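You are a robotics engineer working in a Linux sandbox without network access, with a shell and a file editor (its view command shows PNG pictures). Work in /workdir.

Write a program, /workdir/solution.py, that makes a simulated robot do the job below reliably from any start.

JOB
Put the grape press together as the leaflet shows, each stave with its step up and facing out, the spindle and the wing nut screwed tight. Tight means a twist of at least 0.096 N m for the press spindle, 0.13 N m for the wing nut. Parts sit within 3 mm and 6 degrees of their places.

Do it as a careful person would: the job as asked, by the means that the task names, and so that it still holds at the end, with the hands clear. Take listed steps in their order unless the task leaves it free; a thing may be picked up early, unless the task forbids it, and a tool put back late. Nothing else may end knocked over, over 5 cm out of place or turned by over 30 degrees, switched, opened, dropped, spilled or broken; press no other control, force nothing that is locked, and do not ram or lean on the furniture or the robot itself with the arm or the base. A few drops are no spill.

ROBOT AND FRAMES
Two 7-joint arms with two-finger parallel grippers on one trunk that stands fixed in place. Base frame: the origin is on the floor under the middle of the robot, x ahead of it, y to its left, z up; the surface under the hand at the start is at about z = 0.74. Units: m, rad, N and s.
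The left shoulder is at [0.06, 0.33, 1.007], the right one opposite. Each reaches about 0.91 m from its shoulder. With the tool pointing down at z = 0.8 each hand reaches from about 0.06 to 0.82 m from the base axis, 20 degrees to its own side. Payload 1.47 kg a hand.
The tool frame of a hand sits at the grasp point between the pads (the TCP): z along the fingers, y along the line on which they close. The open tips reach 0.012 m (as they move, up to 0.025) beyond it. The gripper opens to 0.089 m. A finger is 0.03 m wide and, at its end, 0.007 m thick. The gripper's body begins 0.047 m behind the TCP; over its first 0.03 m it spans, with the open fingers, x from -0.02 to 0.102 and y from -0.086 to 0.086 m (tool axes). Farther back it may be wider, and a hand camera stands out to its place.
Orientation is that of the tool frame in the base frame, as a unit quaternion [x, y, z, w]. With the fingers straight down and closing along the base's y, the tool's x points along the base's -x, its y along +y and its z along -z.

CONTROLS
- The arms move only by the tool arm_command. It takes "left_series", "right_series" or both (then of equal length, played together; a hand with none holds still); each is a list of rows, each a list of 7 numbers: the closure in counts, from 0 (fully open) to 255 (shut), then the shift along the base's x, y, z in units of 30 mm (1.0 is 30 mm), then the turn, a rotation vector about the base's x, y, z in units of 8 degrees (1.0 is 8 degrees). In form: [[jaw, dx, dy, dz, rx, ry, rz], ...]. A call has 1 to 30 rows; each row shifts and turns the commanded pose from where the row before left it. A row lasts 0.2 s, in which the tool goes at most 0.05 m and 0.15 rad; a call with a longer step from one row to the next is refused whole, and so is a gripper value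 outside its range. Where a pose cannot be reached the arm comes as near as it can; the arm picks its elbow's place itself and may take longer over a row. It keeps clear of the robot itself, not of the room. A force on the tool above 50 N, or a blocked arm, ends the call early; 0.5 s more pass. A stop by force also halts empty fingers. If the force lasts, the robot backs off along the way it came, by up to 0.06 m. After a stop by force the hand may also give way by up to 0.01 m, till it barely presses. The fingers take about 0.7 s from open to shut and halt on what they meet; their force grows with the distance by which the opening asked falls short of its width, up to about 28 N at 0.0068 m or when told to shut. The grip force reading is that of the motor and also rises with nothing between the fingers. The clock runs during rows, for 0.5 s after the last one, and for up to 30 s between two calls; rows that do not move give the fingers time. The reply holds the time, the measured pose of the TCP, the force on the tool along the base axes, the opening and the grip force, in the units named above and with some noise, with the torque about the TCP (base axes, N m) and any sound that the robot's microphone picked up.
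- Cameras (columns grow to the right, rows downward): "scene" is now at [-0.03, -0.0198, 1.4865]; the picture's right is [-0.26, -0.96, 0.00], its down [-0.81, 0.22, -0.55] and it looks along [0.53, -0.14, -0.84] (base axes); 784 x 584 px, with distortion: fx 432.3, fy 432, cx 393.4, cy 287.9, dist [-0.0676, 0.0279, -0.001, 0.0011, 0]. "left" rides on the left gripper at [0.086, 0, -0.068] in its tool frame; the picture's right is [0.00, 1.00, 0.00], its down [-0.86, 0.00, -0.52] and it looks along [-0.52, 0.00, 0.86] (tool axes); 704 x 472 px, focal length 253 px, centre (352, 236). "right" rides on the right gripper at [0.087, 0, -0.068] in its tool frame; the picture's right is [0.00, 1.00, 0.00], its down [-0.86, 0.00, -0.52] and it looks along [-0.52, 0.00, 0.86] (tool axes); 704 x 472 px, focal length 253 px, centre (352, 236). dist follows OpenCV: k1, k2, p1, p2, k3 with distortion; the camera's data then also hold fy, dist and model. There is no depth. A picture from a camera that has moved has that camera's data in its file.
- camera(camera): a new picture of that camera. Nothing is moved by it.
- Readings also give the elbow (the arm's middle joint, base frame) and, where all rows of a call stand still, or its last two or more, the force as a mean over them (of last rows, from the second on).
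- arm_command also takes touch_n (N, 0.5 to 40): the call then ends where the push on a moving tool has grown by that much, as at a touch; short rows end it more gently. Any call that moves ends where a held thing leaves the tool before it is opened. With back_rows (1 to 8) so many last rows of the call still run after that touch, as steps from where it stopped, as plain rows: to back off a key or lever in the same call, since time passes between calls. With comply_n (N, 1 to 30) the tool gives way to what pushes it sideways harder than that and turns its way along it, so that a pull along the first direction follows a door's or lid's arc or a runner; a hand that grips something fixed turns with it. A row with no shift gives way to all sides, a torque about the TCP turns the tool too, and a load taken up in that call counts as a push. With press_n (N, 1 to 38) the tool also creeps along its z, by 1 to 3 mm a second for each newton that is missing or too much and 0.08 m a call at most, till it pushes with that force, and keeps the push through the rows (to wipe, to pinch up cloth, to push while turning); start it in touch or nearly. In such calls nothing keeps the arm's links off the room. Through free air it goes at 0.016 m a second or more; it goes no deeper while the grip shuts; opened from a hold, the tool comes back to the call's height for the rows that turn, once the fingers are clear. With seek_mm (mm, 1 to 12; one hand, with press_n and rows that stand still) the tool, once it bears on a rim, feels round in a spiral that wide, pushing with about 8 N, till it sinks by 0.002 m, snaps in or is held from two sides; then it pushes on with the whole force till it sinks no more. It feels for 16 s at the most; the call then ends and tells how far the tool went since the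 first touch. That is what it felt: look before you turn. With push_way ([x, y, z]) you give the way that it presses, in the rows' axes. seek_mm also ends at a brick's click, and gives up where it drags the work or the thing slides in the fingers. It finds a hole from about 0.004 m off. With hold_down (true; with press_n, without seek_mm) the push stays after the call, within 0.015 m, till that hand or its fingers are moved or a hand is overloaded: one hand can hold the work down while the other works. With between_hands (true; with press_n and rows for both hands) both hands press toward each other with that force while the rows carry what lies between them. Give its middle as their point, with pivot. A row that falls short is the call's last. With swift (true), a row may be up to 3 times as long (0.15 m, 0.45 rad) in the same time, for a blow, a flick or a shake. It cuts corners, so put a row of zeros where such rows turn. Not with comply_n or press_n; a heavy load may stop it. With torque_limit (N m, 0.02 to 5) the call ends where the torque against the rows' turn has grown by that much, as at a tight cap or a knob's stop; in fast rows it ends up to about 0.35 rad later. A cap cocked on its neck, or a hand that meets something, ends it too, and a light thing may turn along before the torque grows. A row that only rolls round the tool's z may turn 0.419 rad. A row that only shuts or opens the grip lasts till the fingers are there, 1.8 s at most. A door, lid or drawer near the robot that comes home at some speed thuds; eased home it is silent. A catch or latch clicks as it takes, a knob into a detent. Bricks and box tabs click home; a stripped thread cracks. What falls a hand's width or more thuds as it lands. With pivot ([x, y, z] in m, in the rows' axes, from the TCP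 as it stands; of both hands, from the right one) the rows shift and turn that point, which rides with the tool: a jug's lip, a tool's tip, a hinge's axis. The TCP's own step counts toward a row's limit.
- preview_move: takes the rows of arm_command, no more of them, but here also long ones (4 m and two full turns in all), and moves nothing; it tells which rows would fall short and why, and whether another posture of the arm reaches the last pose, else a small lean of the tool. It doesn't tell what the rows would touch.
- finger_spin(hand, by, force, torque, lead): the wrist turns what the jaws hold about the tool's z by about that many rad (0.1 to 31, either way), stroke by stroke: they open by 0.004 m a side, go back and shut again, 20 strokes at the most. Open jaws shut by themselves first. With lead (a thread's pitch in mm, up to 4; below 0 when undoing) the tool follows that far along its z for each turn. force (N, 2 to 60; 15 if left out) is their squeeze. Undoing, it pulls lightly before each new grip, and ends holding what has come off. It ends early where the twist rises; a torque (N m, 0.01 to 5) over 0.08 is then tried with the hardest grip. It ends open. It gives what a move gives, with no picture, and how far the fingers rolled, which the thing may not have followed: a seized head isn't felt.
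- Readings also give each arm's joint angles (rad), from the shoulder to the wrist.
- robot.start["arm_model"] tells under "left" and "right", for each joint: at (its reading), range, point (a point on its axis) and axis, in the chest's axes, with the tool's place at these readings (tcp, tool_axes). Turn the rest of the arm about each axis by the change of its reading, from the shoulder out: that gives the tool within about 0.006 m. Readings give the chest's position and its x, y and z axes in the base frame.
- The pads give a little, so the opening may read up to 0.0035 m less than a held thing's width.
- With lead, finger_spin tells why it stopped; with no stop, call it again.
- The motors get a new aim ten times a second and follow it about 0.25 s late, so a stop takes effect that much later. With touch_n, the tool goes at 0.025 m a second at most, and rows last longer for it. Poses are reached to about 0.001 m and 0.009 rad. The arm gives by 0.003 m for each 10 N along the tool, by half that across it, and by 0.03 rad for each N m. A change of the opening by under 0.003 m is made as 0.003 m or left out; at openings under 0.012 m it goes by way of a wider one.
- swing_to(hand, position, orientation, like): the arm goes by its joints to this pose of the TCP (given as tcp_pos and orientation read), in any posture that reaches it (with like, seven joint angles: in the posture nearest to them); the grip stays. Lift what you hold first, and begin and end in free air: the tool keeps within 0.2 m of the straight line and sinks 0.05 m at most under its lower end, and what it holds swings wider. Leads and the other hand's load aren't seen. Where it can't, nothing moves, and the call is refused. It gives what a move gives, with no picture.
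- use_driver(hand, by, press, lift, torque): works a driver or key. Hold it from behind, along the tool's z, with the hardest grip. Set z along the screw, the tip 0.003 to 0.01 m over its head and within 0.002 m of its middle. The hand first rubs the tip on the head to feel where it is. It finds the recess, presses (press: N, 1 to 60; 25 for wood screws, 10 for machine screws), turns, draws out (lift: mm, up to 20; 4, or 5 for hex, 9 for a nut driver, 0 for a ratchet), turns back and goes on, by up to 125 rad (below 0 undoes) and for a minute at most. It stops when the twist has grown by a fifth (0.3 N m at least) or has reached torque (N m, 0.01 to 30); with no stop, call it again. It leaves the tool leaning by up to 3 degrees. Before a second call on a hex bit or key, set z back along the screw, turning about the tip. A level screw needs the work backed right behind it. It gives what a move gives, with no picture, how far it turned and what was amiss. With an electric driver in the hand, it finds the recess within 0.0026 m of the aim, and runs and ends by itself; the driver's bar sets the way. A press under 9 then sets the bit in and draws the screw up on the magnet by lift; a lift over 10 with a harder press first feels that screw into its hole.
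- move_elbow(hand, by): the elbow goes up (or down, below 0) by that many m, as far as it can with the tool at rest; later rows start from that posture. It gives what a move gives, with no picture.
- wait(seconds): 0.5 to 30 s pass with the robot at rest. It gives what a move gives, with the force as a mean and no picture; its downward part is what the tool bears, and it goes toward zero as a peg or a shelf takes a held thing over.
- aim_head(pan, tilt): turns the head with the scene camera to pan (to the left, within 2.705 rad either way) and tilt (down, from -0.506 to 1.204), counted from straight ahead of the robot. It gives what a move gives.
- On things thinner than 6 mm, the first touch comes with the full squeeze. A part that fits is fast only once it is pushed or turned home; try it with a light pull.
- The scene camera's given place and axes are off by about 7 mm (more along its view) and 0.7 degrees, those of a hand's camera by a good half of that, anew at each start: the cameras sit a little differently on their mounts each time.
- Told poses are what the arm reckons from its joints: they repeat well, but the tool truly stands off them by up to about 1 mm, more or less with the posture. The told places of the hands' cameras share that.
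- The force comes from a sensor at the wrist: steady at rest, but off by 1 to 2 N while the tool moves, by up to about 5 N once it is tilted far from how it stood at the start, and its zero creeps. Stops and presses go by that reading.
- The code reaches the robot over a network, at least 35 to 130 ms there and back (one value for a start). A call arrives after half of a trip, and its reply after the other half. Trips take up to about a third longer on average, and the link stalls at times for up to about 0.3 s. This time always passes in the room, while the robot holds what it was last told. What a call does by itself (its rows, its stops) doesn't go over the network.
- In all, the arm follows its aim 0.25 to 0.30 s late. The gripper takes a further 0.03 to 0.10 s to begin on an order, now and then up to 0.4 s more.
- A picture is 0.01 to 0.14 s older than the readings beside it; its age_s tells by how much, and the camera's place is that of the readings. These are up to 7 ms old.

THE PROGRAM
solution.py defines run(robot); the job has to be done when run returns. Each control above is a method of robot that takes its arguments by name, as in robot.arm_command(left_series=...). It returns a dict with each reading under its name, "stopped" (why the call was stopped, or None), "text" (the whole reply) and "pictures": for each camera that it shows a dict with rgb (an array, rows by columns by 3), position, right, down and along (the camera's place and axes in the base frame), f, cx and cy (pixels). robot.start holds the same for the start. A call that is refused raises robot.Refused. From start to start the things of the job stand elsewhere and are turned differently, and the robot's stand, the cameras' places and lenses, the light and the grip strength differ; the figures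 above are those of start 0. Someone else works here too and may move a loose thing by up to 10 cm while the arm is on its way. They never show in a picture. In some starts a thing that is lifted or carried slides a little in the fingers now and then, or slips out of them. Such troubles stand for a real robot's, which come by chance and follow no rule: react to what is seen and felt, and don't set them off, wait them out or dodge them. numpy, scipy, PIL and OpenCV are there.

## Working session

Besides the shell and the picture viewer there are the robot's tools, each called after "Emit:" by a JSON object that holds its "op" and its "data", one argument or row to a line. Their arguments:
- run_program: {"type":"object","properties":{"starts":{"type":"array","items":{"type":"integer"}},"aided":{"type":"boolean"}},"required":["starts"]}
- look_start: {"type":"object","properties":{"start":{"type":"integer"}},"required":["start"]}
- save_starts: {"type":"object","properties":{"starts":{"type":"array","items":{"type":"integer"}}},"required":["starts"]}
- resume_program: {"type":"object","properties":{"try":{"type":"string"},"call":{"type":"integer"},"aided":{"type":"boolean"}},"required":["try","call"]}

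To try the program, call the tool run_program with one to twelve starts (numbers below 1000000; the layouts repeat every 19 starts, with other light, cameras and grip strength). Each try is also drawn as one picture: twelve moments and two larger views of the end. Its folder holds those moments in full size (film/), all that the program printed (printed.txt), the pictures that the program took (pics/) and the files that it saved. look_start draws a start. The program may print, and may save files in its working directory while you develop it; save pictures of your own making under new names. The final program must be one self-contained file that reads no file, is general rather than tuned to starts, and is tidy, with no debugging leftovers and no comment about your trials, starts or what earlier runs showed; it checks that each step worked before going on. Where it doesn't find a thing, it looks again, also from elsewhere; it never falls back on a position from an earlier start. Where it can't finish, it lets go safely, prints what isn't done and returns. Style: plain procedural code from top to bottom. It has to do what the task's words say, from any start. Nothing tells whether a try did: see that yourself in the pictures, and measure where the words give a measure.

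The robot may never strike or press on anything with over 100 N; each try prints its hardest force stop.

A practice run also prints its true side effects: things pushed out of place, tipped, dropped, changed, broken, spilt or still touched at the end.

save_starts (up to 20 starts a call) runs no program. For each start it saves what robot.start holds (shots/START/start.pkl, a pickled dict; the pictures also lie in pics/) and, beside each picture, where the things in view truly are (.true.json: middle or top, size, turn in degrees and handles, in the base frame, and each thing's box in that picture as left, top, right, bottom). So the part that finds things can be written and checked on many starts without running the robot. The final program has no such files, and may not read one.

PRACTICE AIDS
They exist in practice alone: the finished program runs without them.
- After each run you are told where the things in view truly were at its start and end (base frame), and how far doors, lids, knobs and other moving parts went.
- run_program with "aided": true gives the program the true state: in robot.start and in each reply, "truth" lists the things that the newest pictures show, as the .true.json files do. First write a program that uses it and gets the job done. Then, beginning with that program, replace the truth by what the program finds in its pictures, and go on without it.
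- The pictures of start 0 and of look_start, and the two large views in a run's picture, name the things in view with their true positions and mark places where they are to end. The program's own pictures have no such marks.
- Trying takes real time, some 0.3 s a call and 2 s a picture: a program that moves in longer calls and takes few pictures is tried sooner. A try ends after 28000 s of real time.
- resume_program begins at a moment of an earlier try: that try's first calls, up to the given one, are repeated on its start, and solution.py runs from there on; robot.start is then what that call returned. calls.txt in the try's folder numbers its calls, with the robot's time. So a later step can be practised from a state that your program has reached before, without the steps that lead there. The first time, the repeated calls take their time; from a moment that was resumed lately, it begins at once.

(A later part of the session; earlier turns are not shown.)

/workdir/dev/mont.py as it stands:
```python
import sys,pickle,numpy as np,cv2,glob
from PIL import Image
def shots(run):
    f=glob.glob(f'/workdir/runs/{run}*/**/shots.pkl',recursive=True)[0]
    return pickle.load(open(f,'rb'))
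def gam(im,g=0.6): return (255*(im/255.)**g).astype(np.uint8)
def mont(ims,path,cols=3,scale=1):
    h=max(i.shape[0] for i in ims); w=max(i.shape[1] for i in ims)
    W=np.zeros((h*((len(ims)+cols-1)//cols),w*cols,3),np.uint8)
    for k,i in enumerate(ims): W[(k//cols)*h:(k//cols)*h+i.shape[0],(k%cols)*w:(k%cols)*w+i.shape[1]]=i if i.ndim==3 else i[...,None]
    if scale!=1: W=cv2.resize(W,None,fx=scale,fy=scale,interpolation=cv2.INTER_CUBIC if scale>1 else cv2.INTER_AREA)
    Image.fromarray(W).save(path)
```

```bash
cd /workdir && cat src/60_handle.py
```

```text
# ---------------------------------------------------------------- handling a part

def hand_points(width):
    """Points on the outside of the hand at this opening, in the tool frame."""
    half, tip = width / 2, tip_depth(width)
    layers = [(-0.015, 0.015, half + 0.008, tip), (-0.018, 0.018, half + 0.02, tip - 0.025),
              (-0.04, 0.04, half + 0.045, -0.047), (0, 0.105, 0.03, -0.047)]
    return np.vstack([outline(rectangle(x0, x1, -y, y), z)[::4, :3] for x0, x1, y, z in layers])


def grip_pose(part, grip):
    """The pose of the tool in the part's frame."""
    return grip @ pose_of((0, 0, -tip_depth(part["width"])))


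def ease(hand, pose, turn=0.0):
    """How easy a tool pose is: with the arm short, the wrist at this turn, and the camera kept over the table."""
    if not (reaches(hand, pose) and reaches(hand, shifted(pose, z=0.025))):
        return -np.inf
    camera = carry(pose, (0.1, 0, -0.05))
    return -(np.linalg.norm(outward(hand, pose)) + abs(wrist_turn(hand, pose) - turn) / 2000
             + np.linalg.norm(camera[:2] - [0.3, state["press"][1, 3]]) / 2)


def best_seat(hand, held, seats, turn=0.0):
    """Of these equally good seats in the press, the easiest for a part that lies so in the tool frame."""
    return max(((ease(hand, state["press"] @ seat @ inverse(held), turn), seat) for seat in seats),
               key=lambda choice: choice[0])


def choose_grip(thing, part, pose, seats, hands=HANDS):
    """The hand and the grip with which the part at this pose is best taken to one of the seats."""
    points, best = hand_points(part["width"] + 0.016), (-np.inf, None, None)
    for hand in hands:
        for grip in (grip_pose(part, grip) for grip in part["grips"]):
            worth = ease(hand, pose @ grip)
            if worth > -np.inf:
                worth += 20 * min(0.02, gaps(carry(pose @ grip, points), but=thing).min())
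                worth += best_seat(hand, inverse(grip), seats)[0]
            best = max(best, (worth, hand, grip), key=lambda choice: choice[0])
    return best[1:]


def sight(hand, thing, goal, opening):
    """Looks at a thing from over its grip and notes its exact pose. Gives the view, or None if it isn't there."""
    travel(hand, shifted(goal, z=0.075))
    set_jaws(hand, opening)
    view = look(hand)
    pose, seen = refit(view, thing["part"], levelled(hand, thing["pose"]), 0.006, solids_about(but=thing))
    if seen > 0.45:
        thing["pose"] = pose
        return view
    sightings = scan(view, thing["part"], thing["pose"], 0.13, but=thing)
    if sightings:
        thing["pose"] = sightings[0][1]
    else:
        forget(thing)
    return None


def grasp(hand, part, pose, grip, depth=0.0):
    """Goes down round the part at this pose, shuts the jaws and lifts it, out of a hole of that depth."""
    goal = pose @ grip
    if not (move(hand, shifted(goal, z=0.04), step=0.015) and move(hand, shifted(goal, z=0.01), step=0.005, touch_n=4)
            and move(hand, goal, step=0.003, touch_n=4)):
        raise Trouble(f"the fingers struck something at the {part['name']}")
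    error = inverse(tool(hand)) @ goal
    set_jaws(hand, 0)
    if abs(reading(hand, "grip_width") - part["width"]) > min(0.004, part["width"] / 2):
        raise Trouble(f"the {part['name']} isn't between the fingers")
    held = nudge([error[0, 3], 0, error[2, 3], 0, error[0, 2], 0]) @ inverse(grip)
    state[hand]["load"] = dict(part=part, held=held, home=state[hand]["aim"], depth=depth)
    if not rise(hand, depth + 0.02, step=0.008):
        raise Trouble(f"the {part['name']} is stuck")


def let_go(hand):
    state[hand]["load"] = None
    set_jaws(hand, min(FULL_OPENING, reading(hand, "grip_width") + 0.01))
    rise(hand, 0.025, step=0.01)


def fetch(sought, seats, part=None, at=np.eye(4), depth=0.0):
    """Finds a loose thing and picks it up, or the part that stands at a place in it. Gives the hand and the thing."""
    part = part or sought
    for _ in range(6):
        thing = find(sought)
        hand, grip = choose_grip(thing, part, thing["pose"] @ at, seats)
        if hand is None:
            forget(thing)
            raise Trouble(f"the {part['name']} lies out of reach")
        if sight(hand, thing, thing["pose"] @ at @ grip, part["width"] + 0.02):
            grasp(hand, part, thing["pose"] @ at, grip, depth)
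            return hand, thing
    raise Trouble(f"the {part['name']} wasn't seen clearly")


def see_load(view):
    """Notes how far the held part has slid and sagged in the fingers."""
    load = state[view["hand"]]["load"]
    tips = view["tool"] @ pose_of((0, 0, tip_depth(load["part"]["width"])))
    lie = inverse(tips) @ view["tool"] @ load["held"]
    held, sags = joined("load", [(load["part"], lie)]), (0, 2) if abs(lie[1, 3]) > 0.03 else (0,)
    starts = [tips @ pose_of((x, 0, z), roll=sag * np.sign(lie[1, 3]))
              for x in np.arange(-2, 3) * 0.0025 for z in np.arange(7) * 0.0025 for sag in sags]
    pose, seen = max((fit([view], held, start, PINCHED) for start in starts),
                     key=lambda found: found[1] - 10 * np.linalg.norm((found[0] - tips)[:3, 3]))
    if seen > 0.55:
        load["held"] = inverse(view["tool"]) @ pose @ lie


def load_solids(view):
    load = state[view["hand"]]["load"]
    return moved_solids(view["tool"] @ load["held"], load["part"]["solids"]) if load else []


def see_press(view, solids=()):
    """Notes where the press stands, as this arm reckons it in its present posture."""
    arm, press, solids = state[view["hand"]], joined("press", state["built"]), [*load_solids(view), *solids]
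    start = best_near(view, press, levelled(view["hand"], arm["press"]), 0.003, solids=solids)
    pose, seen = fit([view], press, start, [*LYING[:5], 0.003 if len(state["built"]) > 2 else 1e-5], solids)
    if seen < 0.4:
        raise Trouble("the press isn't where it was")
    state["press"] = arm["press"] = pose


def goal_for(hand, seat):
    """The tool's pose for the held part to be in this seat."""
    return state["press"] @ seat @ inverse(state[hand]["load"]["held"])


def bring(hand, seat, entry):
    """Carries the held part over its seat and looks."""
    travel(hand, shifted(goal_for(hand, seat), z=entry + 0.03))
    view = look(hand)
    if state[hand]["load"]["part"] is not SPINDLE:
        see_load(view)
    see_press(view)


def set_in(hand, goal, entry, play):
    """Lowers the held part to the goal. Where it stops at the entry, that high over it, tries places round about."""
    foot, tried = state[hand]["load"]["held"][:3, 3], []
    offsets = grid(np.zeros(3), 4 * play, play / 3)
    oddness = np.linalg.norm(offsets / [1.5, 1, 1], axis=1) / play
    move(hand, shifted(goal, z=entry + 0.008), step=0.003, touch_n=3)
    for offset in offsets[oddness.argsort()[:(oddness < 2.7).sum()]]:
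        wanted = carry(goal, foot + offset)[:2]
        if any(np.linalg.norm(wanted - place) < play for place in tried):
            continue
        if tried:
            rise(hand, 0.006, step=0.004)
        move(hand, shifted(state[hand]["aim"], *(wanted - carry(tool(hand), foot)[:2])), step=0.003)
        sink(hand, goal[2, 3] + max(entry - 0.008, -0.002), step=0.001, touch_n=4)
        if not entry or tool(hand)[2, 3] < goal[2, 3] + entry - 0.005:
            sink(hand, goal[2, 3] - 0.002, step=0.0015, touch_n=7)
            return
        tried.append(carry(tool(hand), foot)[:2])
    raise Trouble(f"the {state[hand]['load']['part']['name']} doesn't go in")


def confirm(hand, part, seat):
    """Checks in a picture that the part sits in its seat, and notes it as built in."""
    move(hand, eased(hand, shifted(state[hand]["aim"], z=0.05)))
    view = look(hand)
    see_press(view, moved_solids(state["press"] @ seat, part["solids"]))
    pose, seen = refit(view, part, state["press"] @ seat, 0.002, solids_about())
    if seen < 0.5 or apart(pose, state["press"] @ seat) > 0.003:
        raise Trouble(f"the {part['name']} isn't seen in its seat")
    state["built"].append((part, inverse(state["press"]) @ pose))


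def seats_at(height, turns=ROUND):
    return [pose_of((0, 0, height), turn) for turn in turns]


def put_on(part, seats, entry, play, short=0.0):
    """Puts a part into its seat. The hand can't follow it the last short way."""
    hand, thing = fetch(part, seats)
    seat = best_seat(hand, state[hand]["load"]["held"], seats)[1]
    bring(hand, seat, entry)
    set_in(hand, shifted(goal_for(hand, seat), z=short), entry - short, play)
    forget(thing)
    let_go(hand)
    confirm(hand, part, seat)


def free_hand(hand):
    """Puts back what the hand holds, where it came from, and opens it."""
    load = state[hand]["load"]
    if load:
        travel(hand, shifted(load["home"], z=load["depth"] + 0.03))
        set_in(hand, load["home"], load["depth"], 0.0012)
    if state[hand]["jaw"] == 255:
        let_go(hand)
```

```bash
cd /workdir && cat src/70_job.py src/99_hook.py build.sh
```

```text
# ---------------------------------------------------------------- the staves

def pocket(angle):
    """The seat of the stave at this angle from the back of the press."""
    hoop = next(seat for part, seat in state["built"] if part is POCKET_HOOP)
    return pose_of(hoop[:3, 3], wrap(yaw_of(hoop), 180) + angle) @ pose_of((0.074, 0, 0))


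def filled(angle):
    return any(part is STAVE and apart(seat, pocket(angle)) < 0.01 for part, seat in state["built"])


def stave_ways(sources, angle):
    """The hands and grips that take a stave from one of the sources to this pocket, easiest first."""
    ways = [(ease(hand, pose @ grip) + ease(hand, state["press"] @ pocket(angle) @ grip), hand, source, grip)
            for hand in HANDS for source, pose in sources for grip in (grip_pose(STAVE, g) for g in STAVE["grips"])]
    return [way[1:] for way in sorted(ways, key=lambda way: tilt_of(way[3]) - way[0]) if way[0] > -np.inf]


def stand_stave(hand, angle):
    travel(hand, shifted(goal_for(hand, pocket(angle)), z=0.05))
    see_press(look(hand))
    set_in(hand, goal_for(hand, pocket(angle)), 0.022, 0.0012)
    let_go(hand)


def empty_slot(rack, slot):
    state["slots"].remove(slot)
    rack["part"] = state["rack"] = rack_with(state["slots"])


def stave_from_rack(angle):
    """Takes a stave from the rack to this pocket. Tells whether a hand can do that."""
    rack = find(state["rack"])
    for hand, slot, grip in stave_ways([(slot, rack["pose"] @ SLOTS[slot]) for slot in state["slots"]], angle):
        view = sight(hand, rack, rack["pose"] @ SLOTS[slot] @ grip, 0.026)
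        if not view:
            raise Trouble("the rack isn't where it was")
        if refit(view, STAVE, rack["pose"] @ SLOTS[slot], 0.001, solids_about())[1] < 0.4:
            empty_slot(rack, slot)
            raise Trouble("a stave is missing from the rack")
        grasp(hand, STAVE, rack["pose"] @ SLOTS[slot], grip, 0.0204)
        stand_stave(hand, angle)
        empty_slot(rack, slot)
        confirm(hand, STAVE, pocket(angle))
        return True
    return False


def stave_from_pocket(source, angle):
    for hand, _, grip in stave_ways([(source, state["press"] @ pocket(source))], angle):
        travel(hand, shifted(state["press"] @ pocket(source) @ grip, z=0.075))
        set_jaws(hand, 0.026)
        see_press(look(hand))
        grasp(hand, STAVE, state["press"] @ pocket(source), grip, 0.022)
        stand_stave(hand, angle)
        state["built"] = [(part, seat) for part, seat in state["built"] if apart(seat, pocket(source)) > 0.01]
        confirm(hand, STAVE, pocket(angle))
        return True
    return False


def fill_pocket(angle, spare):
    """Stands a stave in a pocket. Where no hand can serve it from the rack, the stave goes by way of the spare one."""
    if not (filled(angle) or stave_from_rack(angle)
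            or (filled(spare) or stave_from_rack(spare)) and stave_from_pocket(spare, angle)):
        raise Trouble("no stave can be brought to its pocket")


# ---------------------------------------------------------------- the threads

PITCH = 0.002


def turn(hand, angle, **options):
    """Turns the tool clockwise about the upright, following the thread."""
    count = int(np.ceil(abs(angle) / 15))
    return play(hand, [np.array([0, 0, -PITCH * angle / 360, 0, 0, -np.radians(angle)]) / count] * count, **options)


def stroke(hand, limit):
    """Screws by half a turn, the last of it in small steps. Tells whether the twist has reached the limit."""
    end = yaw_of(state[hand]["aim"]) - 180
    turn(hand, 180, torque_limit=0.08)
    while reading(hand, "ft_torque")[2] < limit:
        rest = wrap(yaw_of(state[hand]["aim"]) - end - 90) + 90
        if rest < 0.5:
            return False
        turn(hand, min(rest, 4))
    return True


def screw_down(hand, way, tight):
    """Screws the held part down by about that way, till the twist is tight."""
    part, limit = state[hand]["load"]["part"], reading(hand, "ft_torque")[2] + tight
    for count in range(int(2 * way / PITCH) + 8):
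        if stroke(hand, limit):
            if abs(count * PITCH / 2 - way) > 0.004:
                raise Trouble(f"the {part['name']} gets tight at the wrong height")
            return
        if state[hand]["load"]:
            level = tool(hand)[2, 3]
            sink(hand, level)
            rise(hand, 0.006, step=0.001, touch_n=5)
            if tool(hand)[2, 3] > level + 0.003:
                raise Trouble(f"the thread of the {part['name']} didn't catch")
            sink(hand, level)
            state[hand]["load"] = None
        set_jaws(hand, FULL_OPENING)
        play(hand, [[0, 0, 0, 0, 0, np.pi / 8]] * 8)
        set_jaws(hand, 0)
    raise Trouble(f"the {part['name']} doesn't get tight")


def screw_in_spindle():
    seats = seats_at(0.056)
    hand, stand = fetch(STAND, seats, SPINDLE, pose_of((0, 0, 0.007)), 0.04)
    seat = best_seat(hand, state[hand]["load"]["held"], seats, turn=120)[1]
    bring(hand, seat, 0)
    set_in(hand, goal_for(hand, seat), 0, 0.001)
    screw_down(hand, 0.010, 0.2)
    stand["part"] = EMPTY_STAND
    let_go(hand)
    state["built"].append((SPINDLE, pose_of((0, 0, 0.046))))


def screw_on_nut():
    seats = seats_at(0.1795)
    hand, nut = fetch(NUT, seats)
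    seat = best_seat(hand, state[hand]["load"]["held"], seats, turn=120)[1]
    bring(hand, seat, 0.0068)
    set_in(hand, goal_for(hand, seat), 0.0068, 0.002)
    screw_down(hand, 0.012, 0.3)
    forget(nut)
    let_go(hand)
    state["built"].append((NUT, pose_of((0, 0, 0.1686))))


# ---------------------------------------------------------------- the job

def get_ready():
    """Finds the base, calibrates both hand cameras on it and looks where the parts lie."""
    state.update(loose=[], built=[], press=find_base())
    if not (calibrate("right") and calibrate("left")):
        raise Trouble("the press base wasn't seen clearly")
    state["built"].append((BASE, np.eye(4)))
    survey([state["rack"], TOP_HOOP, BLOCK, BLOCK], "left")
    survey([POCKET_HOOP, PLATE, DISC, STAND, NUT], "right")


STEPS = [
    ("the search for the parts", get_ready, ()),
    ("the drain disc", put_on, (DISC, seats_at(0.04), 0.016, 0.001)),
    ("the pocket hoop", put_on, (POCKET_HOOP, seats_at(0.04, (0, 180)), 0.0295, 0.0012)),
    *[("the back staves", fill_pocket, (angle, 90)) for angle in (-90, -60, -30, 0, 30, 60, 90)],
    *[("the front staves", fill_pocket, (angle, 120)) for angle in (-120, -150, 180, 150, 120)],
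    ("the top hoop", put_on, (TOP_HOOP, seats_at(0.1262), 0.0188, 0.0015, 0.0105)),
    ("the spindle", screw_in_spindle, ()),
    ("the pressing plate", put_on, (PLATE, seats_at(0.056), 0.1303, 0.002, 0.016)),
    ("the first block", put_on, (BLOCK, seats_at(0.112), 0.0743, 0.002)),
    ("the second block", put_on, (BLOCK, seats_at(0.1403), 0.046, 0.002)),
    ("the wing nut", screw_on_nut, ()),
]


def begin():
    start = state["reading"] = robot.start
    slots = list(range(len(SLOTS)))
    state.update(loose=[], built=[], chest=pose_of(start["chest position"]), slots=slots, rack=rack_with(slots))
    for hand in HANDS:
        model = start["arm_model"][hand]
        state[hand] = dict(model=model, shoulder=carry(state["chest"], model["point"][0]), aim=tool(hand), jaw=0,
                           camera=inverse(tool(hand)) @ told_camera(start["pictures"][hand]), mount=np.zeros(6),
                           table=0.74, load=None, settled=True)


def attempt(step, *arguments):
    """Runs a step. Gives what went wrong, or None."""
    try:
        step(*arguments)
    except Trouble as trouble:
        return str(trouble)
    return None


def run(the_robot):
    global robot
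    robot = the_robot
    begin()
    for number, (_, step, arguments) in enumerate(STEPS):
        for _ in range(5):
            fault = attempt(step, *arguments)
            if not fault:
                break
            for hand in HANDS:
                attempt(free_hand, hand)
        else:
            print(f"Not done, because {fault}: {', '.join(dict.fromkeys(name for name, _, _ in STEPS[number:]))}.")
            break
    for hand in HANDS:
        attempt(travel, hand, PARKS[hand])


# ---------------------------------------------------------------- dev hook
import pickle, time, copy, inspect, traceback
np.set_printoptions(suppress=True, linewidth=200, precision=1)
DEV = dict(calls=0, views=[], snaps={}, poses={})
_print = print
def print(*a):
    _print(*a, file=open('log.txt', 'a'))
    if str(a[0]).startswith(('Not done', 'CRASH', 'END', 'TROUBLE', '##')): _print(*[str(x)[-260:] for x in a])
_ti = Trouble.__init__
def _init(self, m):
    _ti(self, m); print('TROUBLE c%d' % DEV['calls'], m, *([_mm(tool(state['last']))] if 'slipped' in m else []))
Trouble.__init__ = _init
RESUME = None
#RESUME
def _mm(p): return '[%s|%.1f t%.1f]' % (' '.join('%.1f' % v for v in p[:3, 3] * 1000), yaw_of(p), tilt_of(p))
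def _who():
    return '/'.join(list(dict.fromkeys(f.function for f in inspect.stack(0)[2:8][::-1] if not f.function.startswith(('_', '<')) and f.function not in ('play', 'call', 'run', 'move', 'f')))[-2:])
_call = call
def call(control, **a):
    try:
        r = _call(control, **a)
    except robot.Refused as e:
        print('REFUSED', control, str(e)[:300]); raise
    DEV['calls'] += 1
    h = a.get('hand') or ('left' if 'left_series' in a else 'right')
    DEV['poses'][DEV['calls']] = (h, tool(h), r[h + '_wrist_force'], r[h + '_ft_torque'])
    if control != 'wait':
        ex = [l for l in r['text'].split('\n') if not l.startswith(('left_', 'right_', 'chest', 'head', 'time', 'stops so', 'left joints', 'right joints')) and 'mean force' not in l]
        ex = [e.replace("; the commanded pose now lies on the row's line, as far along as the tool got", '').replace('the force on the tool changed by as much as was asked', 'TOUCH') for e in ex]
        print(' c%d %.0f %s %s %s F%s T%s w%.1f %s' % (DEV['calls'], r['time'], h[0], _who(), _mm(tool(h)), r[h + '_wrist_force'], r[h + '_ft_torque'], r[h + '_grip_width'] * 1000, ex or ''))
    return r
_make_view = make_view
def make_view(hand, picture, width):
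    v = _make_view(hand, picture, width); DEV['calls'] += 1; v['n'] = DEV['calls']
    DEV['views'].append(dict(hand=hand, n=v['n'], who=_who(), w=width, mount=state[hand]['mount'].copy(), camera=state[hand]['camera'],
        picture={k: (cv2.imencode('.png', np.asarray(x))[1] if k == 'rgb' else x) for k, x in picture.items()}, fits=[],
        things=[(t['part']['name'], t['pose'].copy()) for t in things_about()], slots=list(state.get('slots', []))))
    v['dev'] = DEV['views'][-1]
    return v
_fit = fit
def fit(views, part, start, *a, **k):
    p, q = _fit(views, part, start, *a, **k)
    if part['name'] == 'load': return p, q
    views[-1]['dev']['fits'].append((part['name'], p.copy(), q, _who()))
    if q > 0.55 or 'scan' not in _who():
        print('   FIT v%d %s %s %s q%.2f moved %s' % (views[-1]['n'], _who(), part['name'], _mm(p), q, _mm(inverse(start) @ p)))
    return p, q
_set_in = set_in
def set_in(hand, goal, *a, **k):
    c = DEV['calls']; name = state[hand]['load']['part']['name']
    try:
        return _set_in(hand, goal, *a, **k)
    finally:
        print('  SET', name, hand, 'calls', DEV['calls'] - c, 'off', (inverse(goal) @ tool(hand))[:3, 3] * 1000 * [1, 1, -1])
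_see_load = see_load
def see_load(view):
    load = state[view['hand']]['load']; held = load['held']
    _see_load(view)
    print('  HELD', load['part']['name'], (load['held'] - held)[:3, 3] * 1000, 'tilt %.1f' % tilt_of(inverse(held) @ load['held']))
_run = run
def run(r):
    global begin
    t = time.process_time()
    def logged(i, name, step, args):
        key = '%02d %s %s' % (i, name, args[0] if step is fill_pocket else '')
        def f(*a):
            print('STEP', key, 'call', DEV['calls'], 'cpu %.0f' % (time.process_time() - t))
            DEV['snaps'][(DEV['calls'], i, key)] = pickle.dumps({k: v for k, v in state.items() if k != 'reading'})
            pickle.dump(DEV, open('dev.pkl', 'wb')) if i in (3, 15) else 0
            step(*a)
        return name, f, args
    STEPS[:] = [logged(i, *s) for i, s in enumerate(STEPS)]
    if RESUME:
        import base64, zlib
        DEV['calls'], i, blob = RESUME
        def begin():
            state.update(pickle.loads(zlib.decompress(base64.b64decode(blob)))); state['reading'] = r.start
            known = {p['name']: p for p in globals().values() if isinstance(p, dict) and 'sparse' in p}
            known['stave rack'] = state['rack'] = rack_with(state['slots'])
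            for th in state['loose']: th['part'] = known.get(th['part']['name'], th['part'])
            state['built'] = [(known[p['name']], s) for p, s in state['built']]
        STEPS[:] = STEPS[i:]
        if 'experiment' in globals(): STEPS[:] = [('experiment', experiment, ())]
    try:
        _run(r)
    except Exception as e:
        print('TB', traceback.format_exc()); print('CRASH', repr(e))
    print('END calls', DEV['calls'], 'cpu %.0f' % (time.process_time() - t))
    pickle.dump(DEV, open('dev.pkl', 'wb'))
#!/bin/bash
# build.sh dev|final
cd /workdir
if [ "$1" = final ]; then cat src/[1-8]*.py | grep -v "^ *groups=edges, \*\*facts)$" > /dev/null; python3 dev/final.py; else cat src/*.py > solution.py; fi
python3 -c "import ast;ast.parse(open('/workdir/solution.py').read())" && wc -l solution.py
```

View /workdir/start0/pics/000_scene.png

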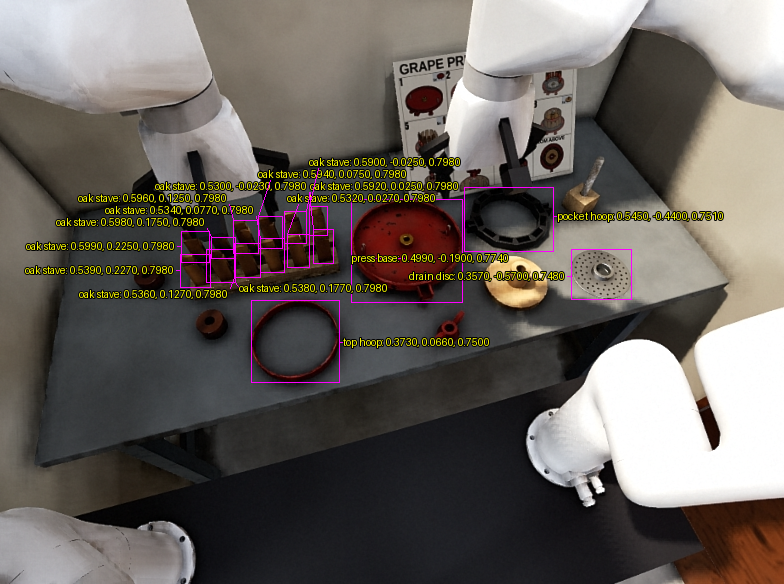

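```bash
cd /workdir && ls; ls runs/022 | head -40; ls runs/022/* | head -60; cat dev/t.py; cat dev/resume.py; cat dev/sub.py
```

```text
build.sh
dev
old
pics
runs
shots
solution.py
src
start0
import sys,glob,pickle,json,time
sys.path.insert(0,'/workdir/dev')
from mont import shots,gam,mont
exec(''.join(open(f).read() for f in sorted(glob.glob('/workdir/src/*.py')) if not f.endswith('99_hook.py')))
np.set_printoptions(suppress=True,linewidth=170,precision=2)
CAM=pose_of([0.0865,0,-0.068]); _a=np.arcsin(0.5185); CAM[:3,:3]=np.array([[0,1,0],[-np.cos(_a),0,-np.sin(_a)],[-np.sin(_a),0,np.cos(_a)]]).T
def load(run):
    s=shots(run)
    for h in ('left','right'):
        cs=[c for c in s if c['hand']==h]
        if not cs: continue
        Ts=[]
        for c in cs:
            T=pose_of(c['tcp']); T[:3,:3]=Rotation.from_quat(c['quat']).as_matrix(); Ts.append(inverse(T)@told_camera(c))
        T=np.median(Ts,0); T[:3,:3]=Rotation.from_matrix(T[:3,:3]).as_matrix()
        state[h]=dict(camera=T,mount=np.zeros(6))
    V=[]
    for c in s:
        if c['hand']=='scene': continue
        v=make_view(c['hand'],c,c['w']); v['name']=c['name']; v['rgb']=c['rgb']; V.append(v)
    return V,s[0].get('T')
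def show(v,part,pose,half=None,k=4,solids=(),found=True):
    e=moved(pose,part['edges']); px=project(v,e[:,:3])
    vis=in_picture(v,px)&~hidden(v,e[:,:3],[*v['solids'],*moved_solids(pose,part['solids']),*solids])
    q=px[vis] if vis.any() else px
    c=(q.min(0)+q.max(0))/2; half=half or int((q.max(0)-q.min(0)).max()/2+10)
    x0,y0=int(c[0]-half),int(c[1]-half); 
    if k is None or k>20: k=(k or 500)/(2*half)
    M=np.array([[k,0,-k*x0],[0,k,-k*y0]],float)
    im=cv2.warpAffine(gam(v['rgb'],0.6),M,(int(2*half*k),int(2*half*k)),flags=cv2.INTER_CUBIC)
    for p in px[vis]: cv2.circle(im,(int(round((p[0]-x0)*k*8)),int(round((p[1]-y0)*k*8))),8,(0,255,0),-1,cv2.LINE_AA,3)
    return im
def residuals(items,part):
    """items: (view,pose,mount,solids). Per edge group: offset along the level normal and in z (mm)."""
    for gi,g in enumerate(part['groups']):
        A=[];b=[];nv=0;nc=0
        sub=dict(part,edges=g)
        for v,pose,mount,sol in items:
            state[v['hand']]['mount']=mount
            m=match(v,sub,pose,2,sol); nv+=m['visible']; nc+=m['close']
            if not len(m['points']): continue
            idx=[np.argmin(abs(g[:,:3]-p).sum(1)) for p in m['points']]; t=g[idx,3:]
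            n=np.c_[t[:,1],-t[:,0],0*t[:,0]]; z=np.tile([0,0,1.],(len(t),1))
            if abs(t[0,2])>0.9: n=np.tile([1.,0,0],(len(t),1)); z=np.tile([0,1.,0],(len(t),1))
            f=lambda d:((project(v,carry(pose,m['points']+d))-m['pixels'])*m['normals']).sum(1)
            e=f(0); A.append(np.c_[f(n*1e-3)-e,f(z*1e-3)-e]); b.append(-e)
        if not A: print(gi,'none'); continue
        A=np.vstack(A); b=np.concatenate(b); x=np.zeros(2)
        for _ in range(20):
            w=1/(1+((A@x-b)/0.4)**2); x=np.linalg.solve(A.T@(A*w[:,None])+np.eye(2)*1e-1,A.T@(b*w))
        print(gi,'p0',g[0,:3]*1000,'out,z',x,'n',len(b),'vis',nv,'close %.2f'%(nc/max(nv,1)),'mad %.2f'%np.median(abs(A@x-b)))
RUNS=['013_start19','013_start21']+['014_start%d'%k for k in (0,9,26,30,35,41)]
def profile(items,r,z,solids=(),reach=2.5,bins=180):
    part=shape([ring(r,z,bins)],solids); A=[];B=[]
    for v,pose,mount,sol in items:
        state[v['hand']]['mount']=mount; m=match(v,part,pose,reach,sol)
        if not len(m['points']): continue
        c=inverse(pose)@camera_of(v); d=np.c_[(m['pixels']-v['centre'])/v['f'],np.ones(len(m['pixels']))]@c[:3,:3].T
        P=c[:3,3]+d*((z-c[2,3])/d[:,2])[:,None]; A.append(np.arctan2(P[:,1],P[:,0])); B.append(np.hypot(P[:,0],P[:,1]))
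    A=np.concatenate(A);B=np.concatenate(B); k=np.round(A/2/np.pi*bins).astype(int)%bins
    pr=np.array([np.median(B[k==i]) if (k==i).any() else np.nan for i in range(bins)]); pr[np.isnan(pr)]=np.nanmean(pr)
    F=np.fft.rfft(pr-pr.mean())/bins*2; top=np.argsort(-abs(F))[:3]
    print('mean %.2f'%(pr.mean()*1e3),[(int(n),round(abs(F[n])*1e3,2),round(-np.degrees(np.angle(F[n]))/max(n,1),1)) for n in top],'min %.2f max %.2f'%(pr.min()*1e3,pr.max()*1e3))
    return pr
def tune(make,x,items,slack,rounds=4):
    """items: list of [views,pose,mount,solids]; fits geometry parameters (mm) with a free pose per item."""
    names=list(x); v0=np.array([x[n] for n in names],float)
    mk=lambda v:make(**{n:a*1e-3 for n,a in zip(names,v)})
    for it in range(rounds):
        part=mk(v0); D=[(mk(v0+np.eye(len(v0))[i]*1e-4)['edges'][:,:3]-part['edges'][:,:3])/1e-4 for i in range(len(v0))]
        from scipy.spatial import cKDTree
        tree=cKDTree(part['edges'][:,:3]); N=np.eye(len(v0))*3.; g=np.zeros(len(v0)); Q=[]
        for I in items:
            vs,p,m,sol=I; state[vs[0]['hand']]['mount']=m; p,q=fit(vs,part,p,slack,sol,reaches=(2.5,2,1.5)); I[1]=p; Q.append(q); rows=[];es=[]
            for v in vs:
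                mm=match(v,part,p,2,sol)
                if not len(mm['points']): continue
                idx=tree.query(mm['points'])[1]; f=lambda P:((project(v,carry(p,P))-mm['pixels'])*mm['normals']).sum(1)
                e=f(mm['points']); rows.append(np.c_[np.array([(f(mm['points']+d[idx]*1e-2)-e)/1e-2 for d in D]).T,np.array([(f(carry(nudge(np.eye(6)[i]*1e-5),mm['points']))-e)/1e-5*slack[i] for i in range(6)]).T]); es.append(e)
            A=np.vstack(rows); e=np.concatenate(es); w=1/(1+(e/0.5)**2); H=A.T@(A*w[:,None]); b=A.T@(e*w); n=len(v0)
            C=np.linalg.inv(H[n:,n:]+np.eye(6)*0.36); N+=H[:n,:n]-H[:n,n:]@C@H[n:,:n]; g+=b[:n]-H[:n,n:]@C@b[n:]
        v0=v0-1.5*np.linalg.solve(N,g)
    print({n:round(float(a),2) for n,a in zip(names,v0)},'q',np.array(Q))
    return mk(v0)
def loadrun(run):
    D=pickle.load(open(f'/workdir/runs/{run}/dev.pkl','rb')); V={}
    for d in D['views']:
        p=dict(d['picture']); p['rgb']=cv2.imdecode(p['rgb'],1); h=d['hand']
        state[h]=dict(camera=d['camera'],mount=d['mount'])
        v=make_view(h,p,d['w']); v.update(rgb=p['rgb'],dev=d); V[d['n']]=v
    return V
def use(v): state[v['hand']]=dict(camera=v['dev']['camera'],mount=v['dev']['mount'],table=0.74); return v
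def fitted(v,name,k=-1): return [f for f in v['dev']['fits'] if f[0]==name][k][1]
def at(run,n,D={}):
    """Restores the state of the step that view n belongs to."""
    if run not in D: D[run]=pickle.load(open(f'/workdir/runs/{run}/dev.pkl','rb'))['snaps']
    k=max(k for k in D[run] if k[0]<n); state.update(pickle.loads(D[run][k]))
    known={p['name']:p for p in globals().values() if isinstance(p,dict) and 'sparse' in p}
    state['built']=[(known[p['name']],s) for p,s in state['built']]
    for th in state['loose']: th['part']=known.get(th['part']['name'],th['part']) if 'rack' not in th['part']['name'] else th['part']
    return k
import sys,pickle,glob,base64,zlib
run,key=sys.argv[1:3]
D=pickle.load(open(f'/workdir/runs/{run}/dev.pkl','rb'))
k=[k for k in D['snaps'] if (key.startswith('c') and key[1:].isdigit() and k[0]==int(key[1:])) or key in k[2]][0]; blob=D['snaps'][k]
s=''.join(open(f).read() for f in sorted(glob.glob('/workdir/src/*.py')))
s=s.replace('#RESUME',f'RESUME = ({k[0]}, {k[1]}, {base64.b64encode(zlib.compress(blob)).decode()!r})')
if len(sys.argv)>3: s+=open(sys.argv[3]).read()
open('/workdir/solution.py','w').write(s); print(run,k)
def sub(f,*pairs):
    f='/workdir/src/'+f; s=open(f).read()
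    for a,b in pairs:
        if isinstance(a,tuple):
            i=s.index(a[0]); j=s.index(a[1],i) if a[1] else len(s); s=s[:i]+b+s[j:]
        else:
            assert a in s,(f,a)
            s=s.replace(a,b)
    open(f,'w').write(s)ls: cannot access 'runs/022': No such file or directory
ls: cannot access 'runs/022/*': No such file or directory
```

```bash
cd /workdir && ls runs | tr '\n' ' '; echo; for r in runs/022*; do echo $r; grep -E "^(TROUBLE|END|Not done)" $r/log.txt | cut -c1-150; done
```

```text
002_start0 003_start0 004_start0 005_start0 006_start0 007_start0 008_start0 009_start0 010_start0 011_start0 012_start0 013_start19 013_start21 014_start0 014_start26 014_start30 014_start35 014_start41 014_start9 015_start19 015_start21 016_start0 016_start19 016_start21 017_start0 017_start19 017_start21 018_start0 019_start0 019_start9 020_start21 020_start57 020_start66 021_start77 021_start78 021_start79 021_start80 021_start81 021_start82 021_start83 021_start84 021_start86 021_start87 022_start19 022_start21 022_start76 022_start85 022_start88 022_start89 022_start90 022_start91 022_start92 022_start93 022_start94 022_start97 
runs/022_start19
END calls 684 cpu 67
runs/022_start21
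TROUBLE c511 the top hoop slipped out of the fingers [420.6 105.0 953.7|-92.9 t0.4]
TROUBLE c681 the wing nut slipped out of the fingers [398.7 -51.1 911.7|150.2 t0.1]
END calls 767 cpu 74
runs/022_start76
END calls 611 cpu 64
runs/022_start85
TROUBLE c705 the block isn't between the fingers
END calls 855 cpu 94
runs/022_start88
END calls 804 cpu 71
runs/022_start89
END calls 761 cpu 65
runs/022_start90
TROUBLE c454 the spindle slipped out of the fingers [494.2 -203.8 1067.1|142.3 t0.7]
TROUBLE c463 the spindle isn't between the fingers
TROUBLE c473 the spindle isn't between the fingers
TROUBLE c483 the spindle isn't between the fingers
TROUBLE c493 the spindle isn't between the fingers
Not done, because the spindle isn't between the fingers: the spindle, the pressing plate, the first block, the second block, the wing nut.
END calls 498 cpu 61
runs/022_start91
END calls 905 cpu 91
runs/022_start92
TROUBLE c100 the pocket hoop isn't between the fingers
END calls 681 cpu 69
runs/022_start93
TROUBLE c78 the drain disc isn't between the fingers
TROUBLE c620 the block isn't seen in its seat
TROUBLE c642 the block isn't seen in its seat
TROUBLE c665 the right arm was stopped on its way
TROUBLE c675 the right arm was stopped on its way
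TROUBLE c685 the right arm was stopped on its way
Not done, because the right arm was stopped on its way: the first block, the second block, the wing nut.
END calls 687 cpu 78
runs/022_start94
TROUBLE c287 the stave doesn't go in
TROUBLE c544 the top hoop slipped out of the fingers [377.5 177.1 954.0|-87.6 t0.2]
END calls 812 cpu 92
runs/022_start97
TROUBLE c640 the block isn't between the fingers
END calls 747 cpu 101
```

```bash
cd /workdir && for r in runs/02[012]*; do echo "== $r"; grep -E "^(  HELD|  SET|TROUBLE)" $r/log.txt | awk '/HELD/{s=$0; gsub(/[\[\]]/," ",s); n=split(s,a," "); z=a[n-2]; if (z<-2.0||z>2.0) print "   ",$0} /SET/{s=$0; gsub(/[\[\]]/," ",s); n=split(s,a," "); z=a[n]; if ((z<-2.5||z>2.5) && ($2=="stave"||$2=="spindle")) print "   ",$0} /slipped/{print "   ",$0}' | cut -c1-110; done; sed -n '/STEP 16/,/c455/p' runs/022_start90/log.txt | cut -c1-200
```

```text
== runs/020_start21
== runs/020_start57
      HELD top hoop [-1.2 -2.6  8.4] tilt 0.6
    TROUBLE c567 the spindle slipped out of the fingers
      HELD wing nut [-1.4  0.8  5.8] tilt 0.7
== runs/020_start66
== runs/021_start77
      HELD top hoop [0.7 1.  3.8] tilt 2.3
== runs/021_start78
== runs/021_start79
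      HELD top hoop [1.  1.5 4. ] tilt 1.8
== runs/021_start80
== runs/021_start81
      HELD pocket hoop [ 0.7 -0.3  6.2] tilt 0.5
    TROUBLE c400 the spindle slipped out of the fingers [462.6 -140.8 1013.9|-15.1 t0.1]
== runs/021_start82
      HELD top hoop [-0.   0.7  3.4] tilt 1.7
    TROUBLE c389 the spindle slipped out of the fingers [562.7 -39.2 1021.6|-14.9 t0.1]
== runs/021_start83
      HELD top hoop [-2.2 -0.   2.5] tilt 1.3
    TROUBLE c886 the wing nut slipped out of the fingers [562.6 -89.8 989.1|-23.5 t0.5]
== runs/021_start84
      HELD top hoop [-0.5  0.3  3.2] tilt 1.8
== runs/021_start86
      HELD top hoop [0.2 1.  2.9] tilt 1.5
    TROUBLE c425 the spindle slipped out of the fingers [562.2 -38.9 1018.2|-15.4 t0.5]
== runs/021_start87
      HELD drain disc [-3.5  0.1  6.1] tilt 1.1
== runs/022_start19
      HELD pocket hoop [ 0.2 -0.5  5.5] tilt 0.2
      SET stave right calls 4 off [ 0.5 -0.2  2.7]
== runs/022_start21
      SET stave right calls 4 off [-0.1 -0.2  3.1]
      SET stave left calls 4 off [-0.2  0.2  4.5]
      SET stave left calls 4 off [-0.3 -0.7  5.4]
      SET stave left calls 4 off [ 0.7 -1.1  9.7]
    TROUBLE c511 the top hoop slipped out of the fingers [420.6 105.0 953.7|-92.9 t0.4]
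      HELD top hoop [-0.2  0.9  2.3] tilt 1.2
    TROUBLE c681 the wing nut slipped out of the fingers [398.7 -51.1 911.7|150.2 t0.1]
== runs/022_start76
      HELD drain disc [ 0.4 -0.5  2.6] tilt 0.4
      SET stave right calls 4 off [ 0.2 -0.3  6.7]
      SET stave right calls 4 off [-0.2 -0.2  9.9]
      SET stave right calls 4 off [-0.5  1.   2.9]
      HELD top hoop [-2.3 -0.5  2.6] tilt 1.0
      HELD wing nut [ 1.2 -0.1  2.2] tilt 0.2
== runs/022_start85
      HELD top hoop [ 0.1 -0.6  3.8] tilt 1.8
== runs/022_start88
      SET stave left calls 4 off [ 0.3 -0.2  2.9]
      SET stave left calls 10 off [ 0.7 -0.9  4.5]
      SET stave left calls 4 off [-0.1 -0.5  4.6]
== runs/022_start89
      HELD top hoop [-0.3  0.   2.9] tilt 1.7
== runs/022_start90
      SET stave left calls 4 off [-0.  -0.3  3.1]
      SET stave left calls 4 off [-0.1  0.4  4.6]
      HELD top hoop [-2.4  1.1  3.3] tilt 1.6
    TROUBLE c454 the spindle slipped out of the fingers [494.2 -203.8 1067.1|142.3 t0.7]
== runs/022_start91
      SET stave right calls 4 off [ 0.4 -0.   3.5]
      HELD top hoop [-0.3 -0.   2.6] tilt 1.9
== runs/022_start92
      HELD top hoop [-0.2  1.4  3.8] tilt 1.6
== runs/022_start93
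      HELD top hoop [-2.1  0.8  4.3] tilt 2.5
== runs/022_start94
      HELD drain disc [-0.7 -0.   7.5] tilt 0.7
      SET stave left calls 13 off [2.3 0.8 2.7]
      SET stave left calls 96 off [-4.7  0.6 20.7]
      SET stave left calls 19 off [1.7 0.6 3.1]
      SET stave left calls 4 off [ 1.  -1.2  8. ]
    TROUBLE c544 the top hoop slipped out of the fingers [377.5 177.1 954.0|-87.6 t0.2]
      HELD top hoop [2.1 0.8 2.4] tilt 1.9
      HELD pressing plate [-1.3  0.3  3.7] tilt 0.3
== runs/022_start97
      HELD pocket hoop [ 0.7 -1.2  4.1] tilt 0.7
      SET stave right calls 4 off [-1.5  0.1 14.1]
      SET stave left calls 4 off [-0.3 -0.  16. ]
      HELD top hoop [-2.9  1.3  3.9] tilt 2.0
STEP 16 the spindle  call 443 cpu 60
 c444 854 l travel/swing [299.7 360.5 1100.1|0.0 t0.1] F[0.3, -1.1, -0.1] T[0.18, 0.04, -0.02] w13.9 
 c445 856 r travel/swing [425.1 -489.3 967.7|84.7 t0.4] F[-0.8, -0.7, 0.1] T[0.11, -0.13, 0.0] w22.1 
 c446 858 r sight/set_jaws [425.0 -489.4 967.9|84.7 t0.3] F[-0.8, -0.5, 0.0] T[0.08, -0.14, 0.0] w36.0 
   FIT v447 sight/refit spindle's stand [424.7 -489.1 740.7|9.6 t0.0] q0.99 moved [0.3 -0.0 -0.1|-0.0 t0.0]
 c448 860 r fetch/grasp [424.2 -489.3 933.0|84.7 t0.1] F[-0.4, -0.7, 0.3] T[0.12, -0.06, 0.02] w36.0 
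 c449 862 r fetch/grasp [424.5 -489.4 902.4|84.7 t0.1] F[-0.7, -0.3, 0.4] T[0.05, -0.11, 0.0] w36.0 
 c450 864 r fetch/grasp [425.0 -489.7 893.1|84.7 t0.1] F[-0.8, -0.4, 0.3] T[0.08, -0.12, 0.01] w36.0 
 c451 866 r grasp/set_jaws [425.0 -489.7 893.2|84.7 t0.1] F[-0.7, -0.6, 0.4] T[0.09, -0.12, 0.01] w15.6 
 c452 868 r grasp/rise [424.7 -489.4 952.2|84.7 t0.1] F[-0.6, -0.7, -2.0] T[0.11, -0.09, -0.01] w15.6 
 c453 870 r bring/travel [425.0 -488.8 1065.2|84.7 t0.1] F[-0.6, -0.5, -1.9] T[0.1, -0.1, 0.0] w15.6 
 c454 872 r travel/swing [494.2 -203.8 1067.1|142.3 t0.7] F[-0.9, 5.7, -1.0] T[-0.57, -0.12, -0.01] w0.0 ['heard: thud', 'stopped (right hand): the held thing left the tool; the commanded pose is now 
TROUBLE c454 the spindle slipped out of the fingers [494.2 -203.8 1067.1|142.3 t0.7]
 c455 873 r let_go/set_jaws [495.7 -210.6 1067.9|141.4 t0.7] F[-0.6, -0.5, 0.1] T[0.08, -0.07, 0.0] w9.9 
STEP 16 the spindle  call 456 cpu 60
 c457 877 r travel/swing [424.4 -489.2 967.4|84.5 t0.3] F[-0.8, -0.5, -0.1] T[0.09, -0.12, 0.01] w9.9 
 c458 878 r sight/set_jaws [424.8 -489.0 967.4|84.6 t0.2] F[-0.8, -0.3, 0.2] T[0.05, -0.11, 0.01] w36.0 
   FIT v459 sight/refit spindle's stand [424.5 -489.5 740.6|9.5 t0.0] q0.86 moved [-0.3 -0.4 -0.2|-0.1 t0.0]
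 c460 880 r fetch/grasp [424.4 -489.1 933.0|84.6 t0.2] F[-0.6, -0.4, 0.1] T[0.06, -0.09, 0.0] w36.0 
 c461 882 r fetch/grasp [424.3 -489.0 902.4|84.6 t0.2] F[-0.5, -0.6, 0.2] T[0.1, -0.07, 0.0] w36.0 
 c462 884 r fetch/grasp [424.7 -489.3 892.3|84.6 t0.2] F[-0.3, -0.4, 0.1] T[0.07, -0.04, 0.0] w36.0 
 c463 886 r grasp/set_jaws [424.7 -489.3 892.4|84.6 t0.2] F[-0.6, -0.6, 0.3] T[0.1, -0.09, 0.0] w0.0 
TROUBLE c463 the spindle isn't between the fingers
 c464 887 r let_go/set_jaws [424.7 -489.2 892.4|84.6 t0.2] F[-0.4, -0.5, -0.1] T[0.09, -0.06, 0.0] w9.9 
 c465 889 r let_go/rise [424.1 -489.0 916.9|84.6 t0.2] F[-0.5, -0.2, 0.0] T[0.04, -0.08, 0.01] w9.9 
STEP 16 the spindle  call 465 cpu 60
 c466 890 r sight/travel [424.7 -489.6 939.8|84.6 t0.2] F[-0.5, -0.4, -0.1] T[0.07, -0.07, -0.02] w9.9 
 c467 891 r travel/swing [424.3 -489.1 967.8|84.6 t0.2] F[-1.1, -0.6, -0.1] T[0.1, -0.15, 0.0] w9.9 
 c468 893 r sight/set_jaws [424.4 -489.1 968.1|84.6 t0.2] F[-0.7, -0.5, -0.2] T[0.09, -0.1, -0.01] w36.0 
   FIT v469 sight/refit spindle's stand [424.6 -489.5 740.6|9.5 t0.0] q0.87 moved [0.1 -0.0 -0.2|-0.0 t0.0]
 c470 895 r fetch/grasp [424.3 -489.6 932.4|84.6 t0.2] F[-0.3, -0.5, -0.1] T[0.08, -0.05, 0.0] w36.0 
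 c471 897 r fetch/grasp [424.8 -489.7 902.3|84.6 t0.2] F[-0.6, -0.7, 0.2] T[0.11, -0.09, 0.01] w36.0 
 c472 899 r fetch/grasp [424.9 -489.7 892.7|84.6 t0.2] F[-0.7, -0.4, 0.2] T[0.06, -0.1, 0.0] w36.0 
 c473 901 r grasp/set_jaws [424.9 -489.7 892.8|84.6 t0.2] F[-0.4, -0.5, 0.1] T[0.08, -0.06, 0.0] w0.0 
TROUBLE c473 the spindle isn't between the fingers
 c474 902 r let_go/set_jaws [424.9 -489.7 892.8|84.6 t0.2] F[-0.7, -0.6, 0.1] T[0.09, -0.1, 0.0] w9.9 
 c475 904 r let_go/rise [424.2 -489.8 917.6|84.6 t0.2] F[-0.6, -0.4, -0.2] T[0.07, -0.08, 0.01] w9.9 
STEP 16 the spindle  call 475 cpu 60
 c476 905 r sight/travel [424.1 -489.5 940.4|84.6 t0.2] F[-0.7, -0.5, 0.1] T[0.08, -0.1, 0.01] w9.9 
 c477 906 r travel/swing [424.1 -489.4 967.8|84.6 t0.2] F[-0.6, -0.4, 0.3] T[0.08, -0.09, 0.01] w9.9 
 c478 908 r sight/set_jaws [424.6 -489.5 967.7|84.6 t0.2] F[-0.4, -0.6, 0.0] T[0.1, -0.07, 0.01] w36.0 
   FIT v479 sight/refit spindle's stand [424.6 -489.6 740.6|9.6 t0.0] q0.87 moved [-0.0 -0.1 -0.2|0.1 t0.0]
 c480 910 r fetch/grasp [424.4 -489.6 932.5|84.6 t0.2] F[-0.4, -0.3, 0.2] T[0.06, -0.08, 0.01] w36.0 
 c481 912 r fetch/grasp [425.0 -489.3 902.4|84.6 t0.2] F[-0.4, -0.3, 0.3] T[0.05, -0.06, 0.01] w36.0 
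 c482 914 r fetch/grasp [424.8 -489.3 892.5|84.6 t0.2] F[-0.5, -0.3, 0.2] T[0.06, -0.07, 0.01] w36.0 
 c483 915 r grasp/set_jaws [424.8 -489.3 892.5|84.6 t0.2] F[-0.5, -0.2, 0.3] T[0.05, -0.07, 0.01] w0.0 
TROUBLE c483 the spindle isn't between the fingers
 c484 917 r let_go/set_jaws [424.8 -489.3 892.5|84.6 t0.2] F[-0.6, -0.2, 0.0] T[0.04, -0.09, 0.01] w9.9 
 c485 919 r let_go/rise [424.4 -489.5 917.5|84.6 t0.2] F[-0.1, -0.1, 0.1] T[0.03, -0.03, 0.0] w9.9 
STEP 16 the spindle  call 485 cpu 61
 c486 920 r sight/travel [424.7 -489.2 939.9|84.6 t0.2] F[-0.4, -0.4, 0.0] T[0.08, -0.06, 0.0] w9.9 
 c487 921 r travel/swing [425.1 -489.3 967.6|84.6 t0.2] F[-0.3, -0.7, 0.0] T[0.11, -0.06, -0.01] w9.9 
 c488 922 r sight/set_jaws [424.2 -489.2 967.1|84.6 t0.2] F[-0.7, -0.5, 0.1] T[0.09, -0.12, 0.0] w36.0 
   FIT v489 sight/refit spindle's stand [424.6 -489.4 740.6|9.6 t0.0] q0.88 moved [-0.0 0.2 -0.2|0.0 t0.0]
 c490 924 r fetch/grasp [424.7 -489.5 932.8|84.6 t0.2] F[-0.8, -0.4, 0.1] T[0.07, -0.12, -0.02] w36.0 
 c491 927 r fetch/grasp [424.5 -489.8 902.0|84.6 t0.2] F[-0.6, -0.2, 0.3] T[0.05, -0.08, 0.0] w36.0 
 c492 928 r fetch/grasp [424.8 -489.3 892.3|84.6 t0.2] F[-0.4, -0.2, 0.2] T[0.04, -0.06, 0.0] w36.0 
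 c493 930 r grasp/set_jaws [424.9 -489.3 892.3|84.6 t0.2] F[-0.5, -0.2, 0.1] T[0.04, -0.07, 0.0] w0.0 
TROUBLE c493 the spindle isn't between the fingers
 c494 932 r let_go/set_jaws [424.9 -489.3 892.4|84.6 t0.2] F[-0.4, -0.3, 0.1] T[0.06, -0.05, 0.0] w9.9 
 c495 933 r let_go/rise [424.8 -489.3 917.2|84.6 t0.2] F[-0.5, -0.4, -0.1] T[0.08, -0.07, 0.0] w9.9 
Not done, because the spindle isn't between the fingers: the spindle, the pressing plate, the first block, the second block, the wing nut.
 c496 934 l travel/swing [300.0 360.1 1100.2|-0.3 t0.2] F[0.1, -0.8, 0.0] T[0.14, 0.01, -0.01] w13.9 
 c497 935 r attempt/travel [423.9 -489.1 939.8|84.6 t0.2] F[-0.1, -0.7, 0.1] T[0.12, -0.02, 0.0] w9.9 
 c498 938 r travel/swing [299.6 -459.9 1099.9|-0.2 t0.3] F[-0.6, -0.1, 0.1] T[0.03, -0.11, 0.01] w9.9 
END calls 498 cpu 61
```

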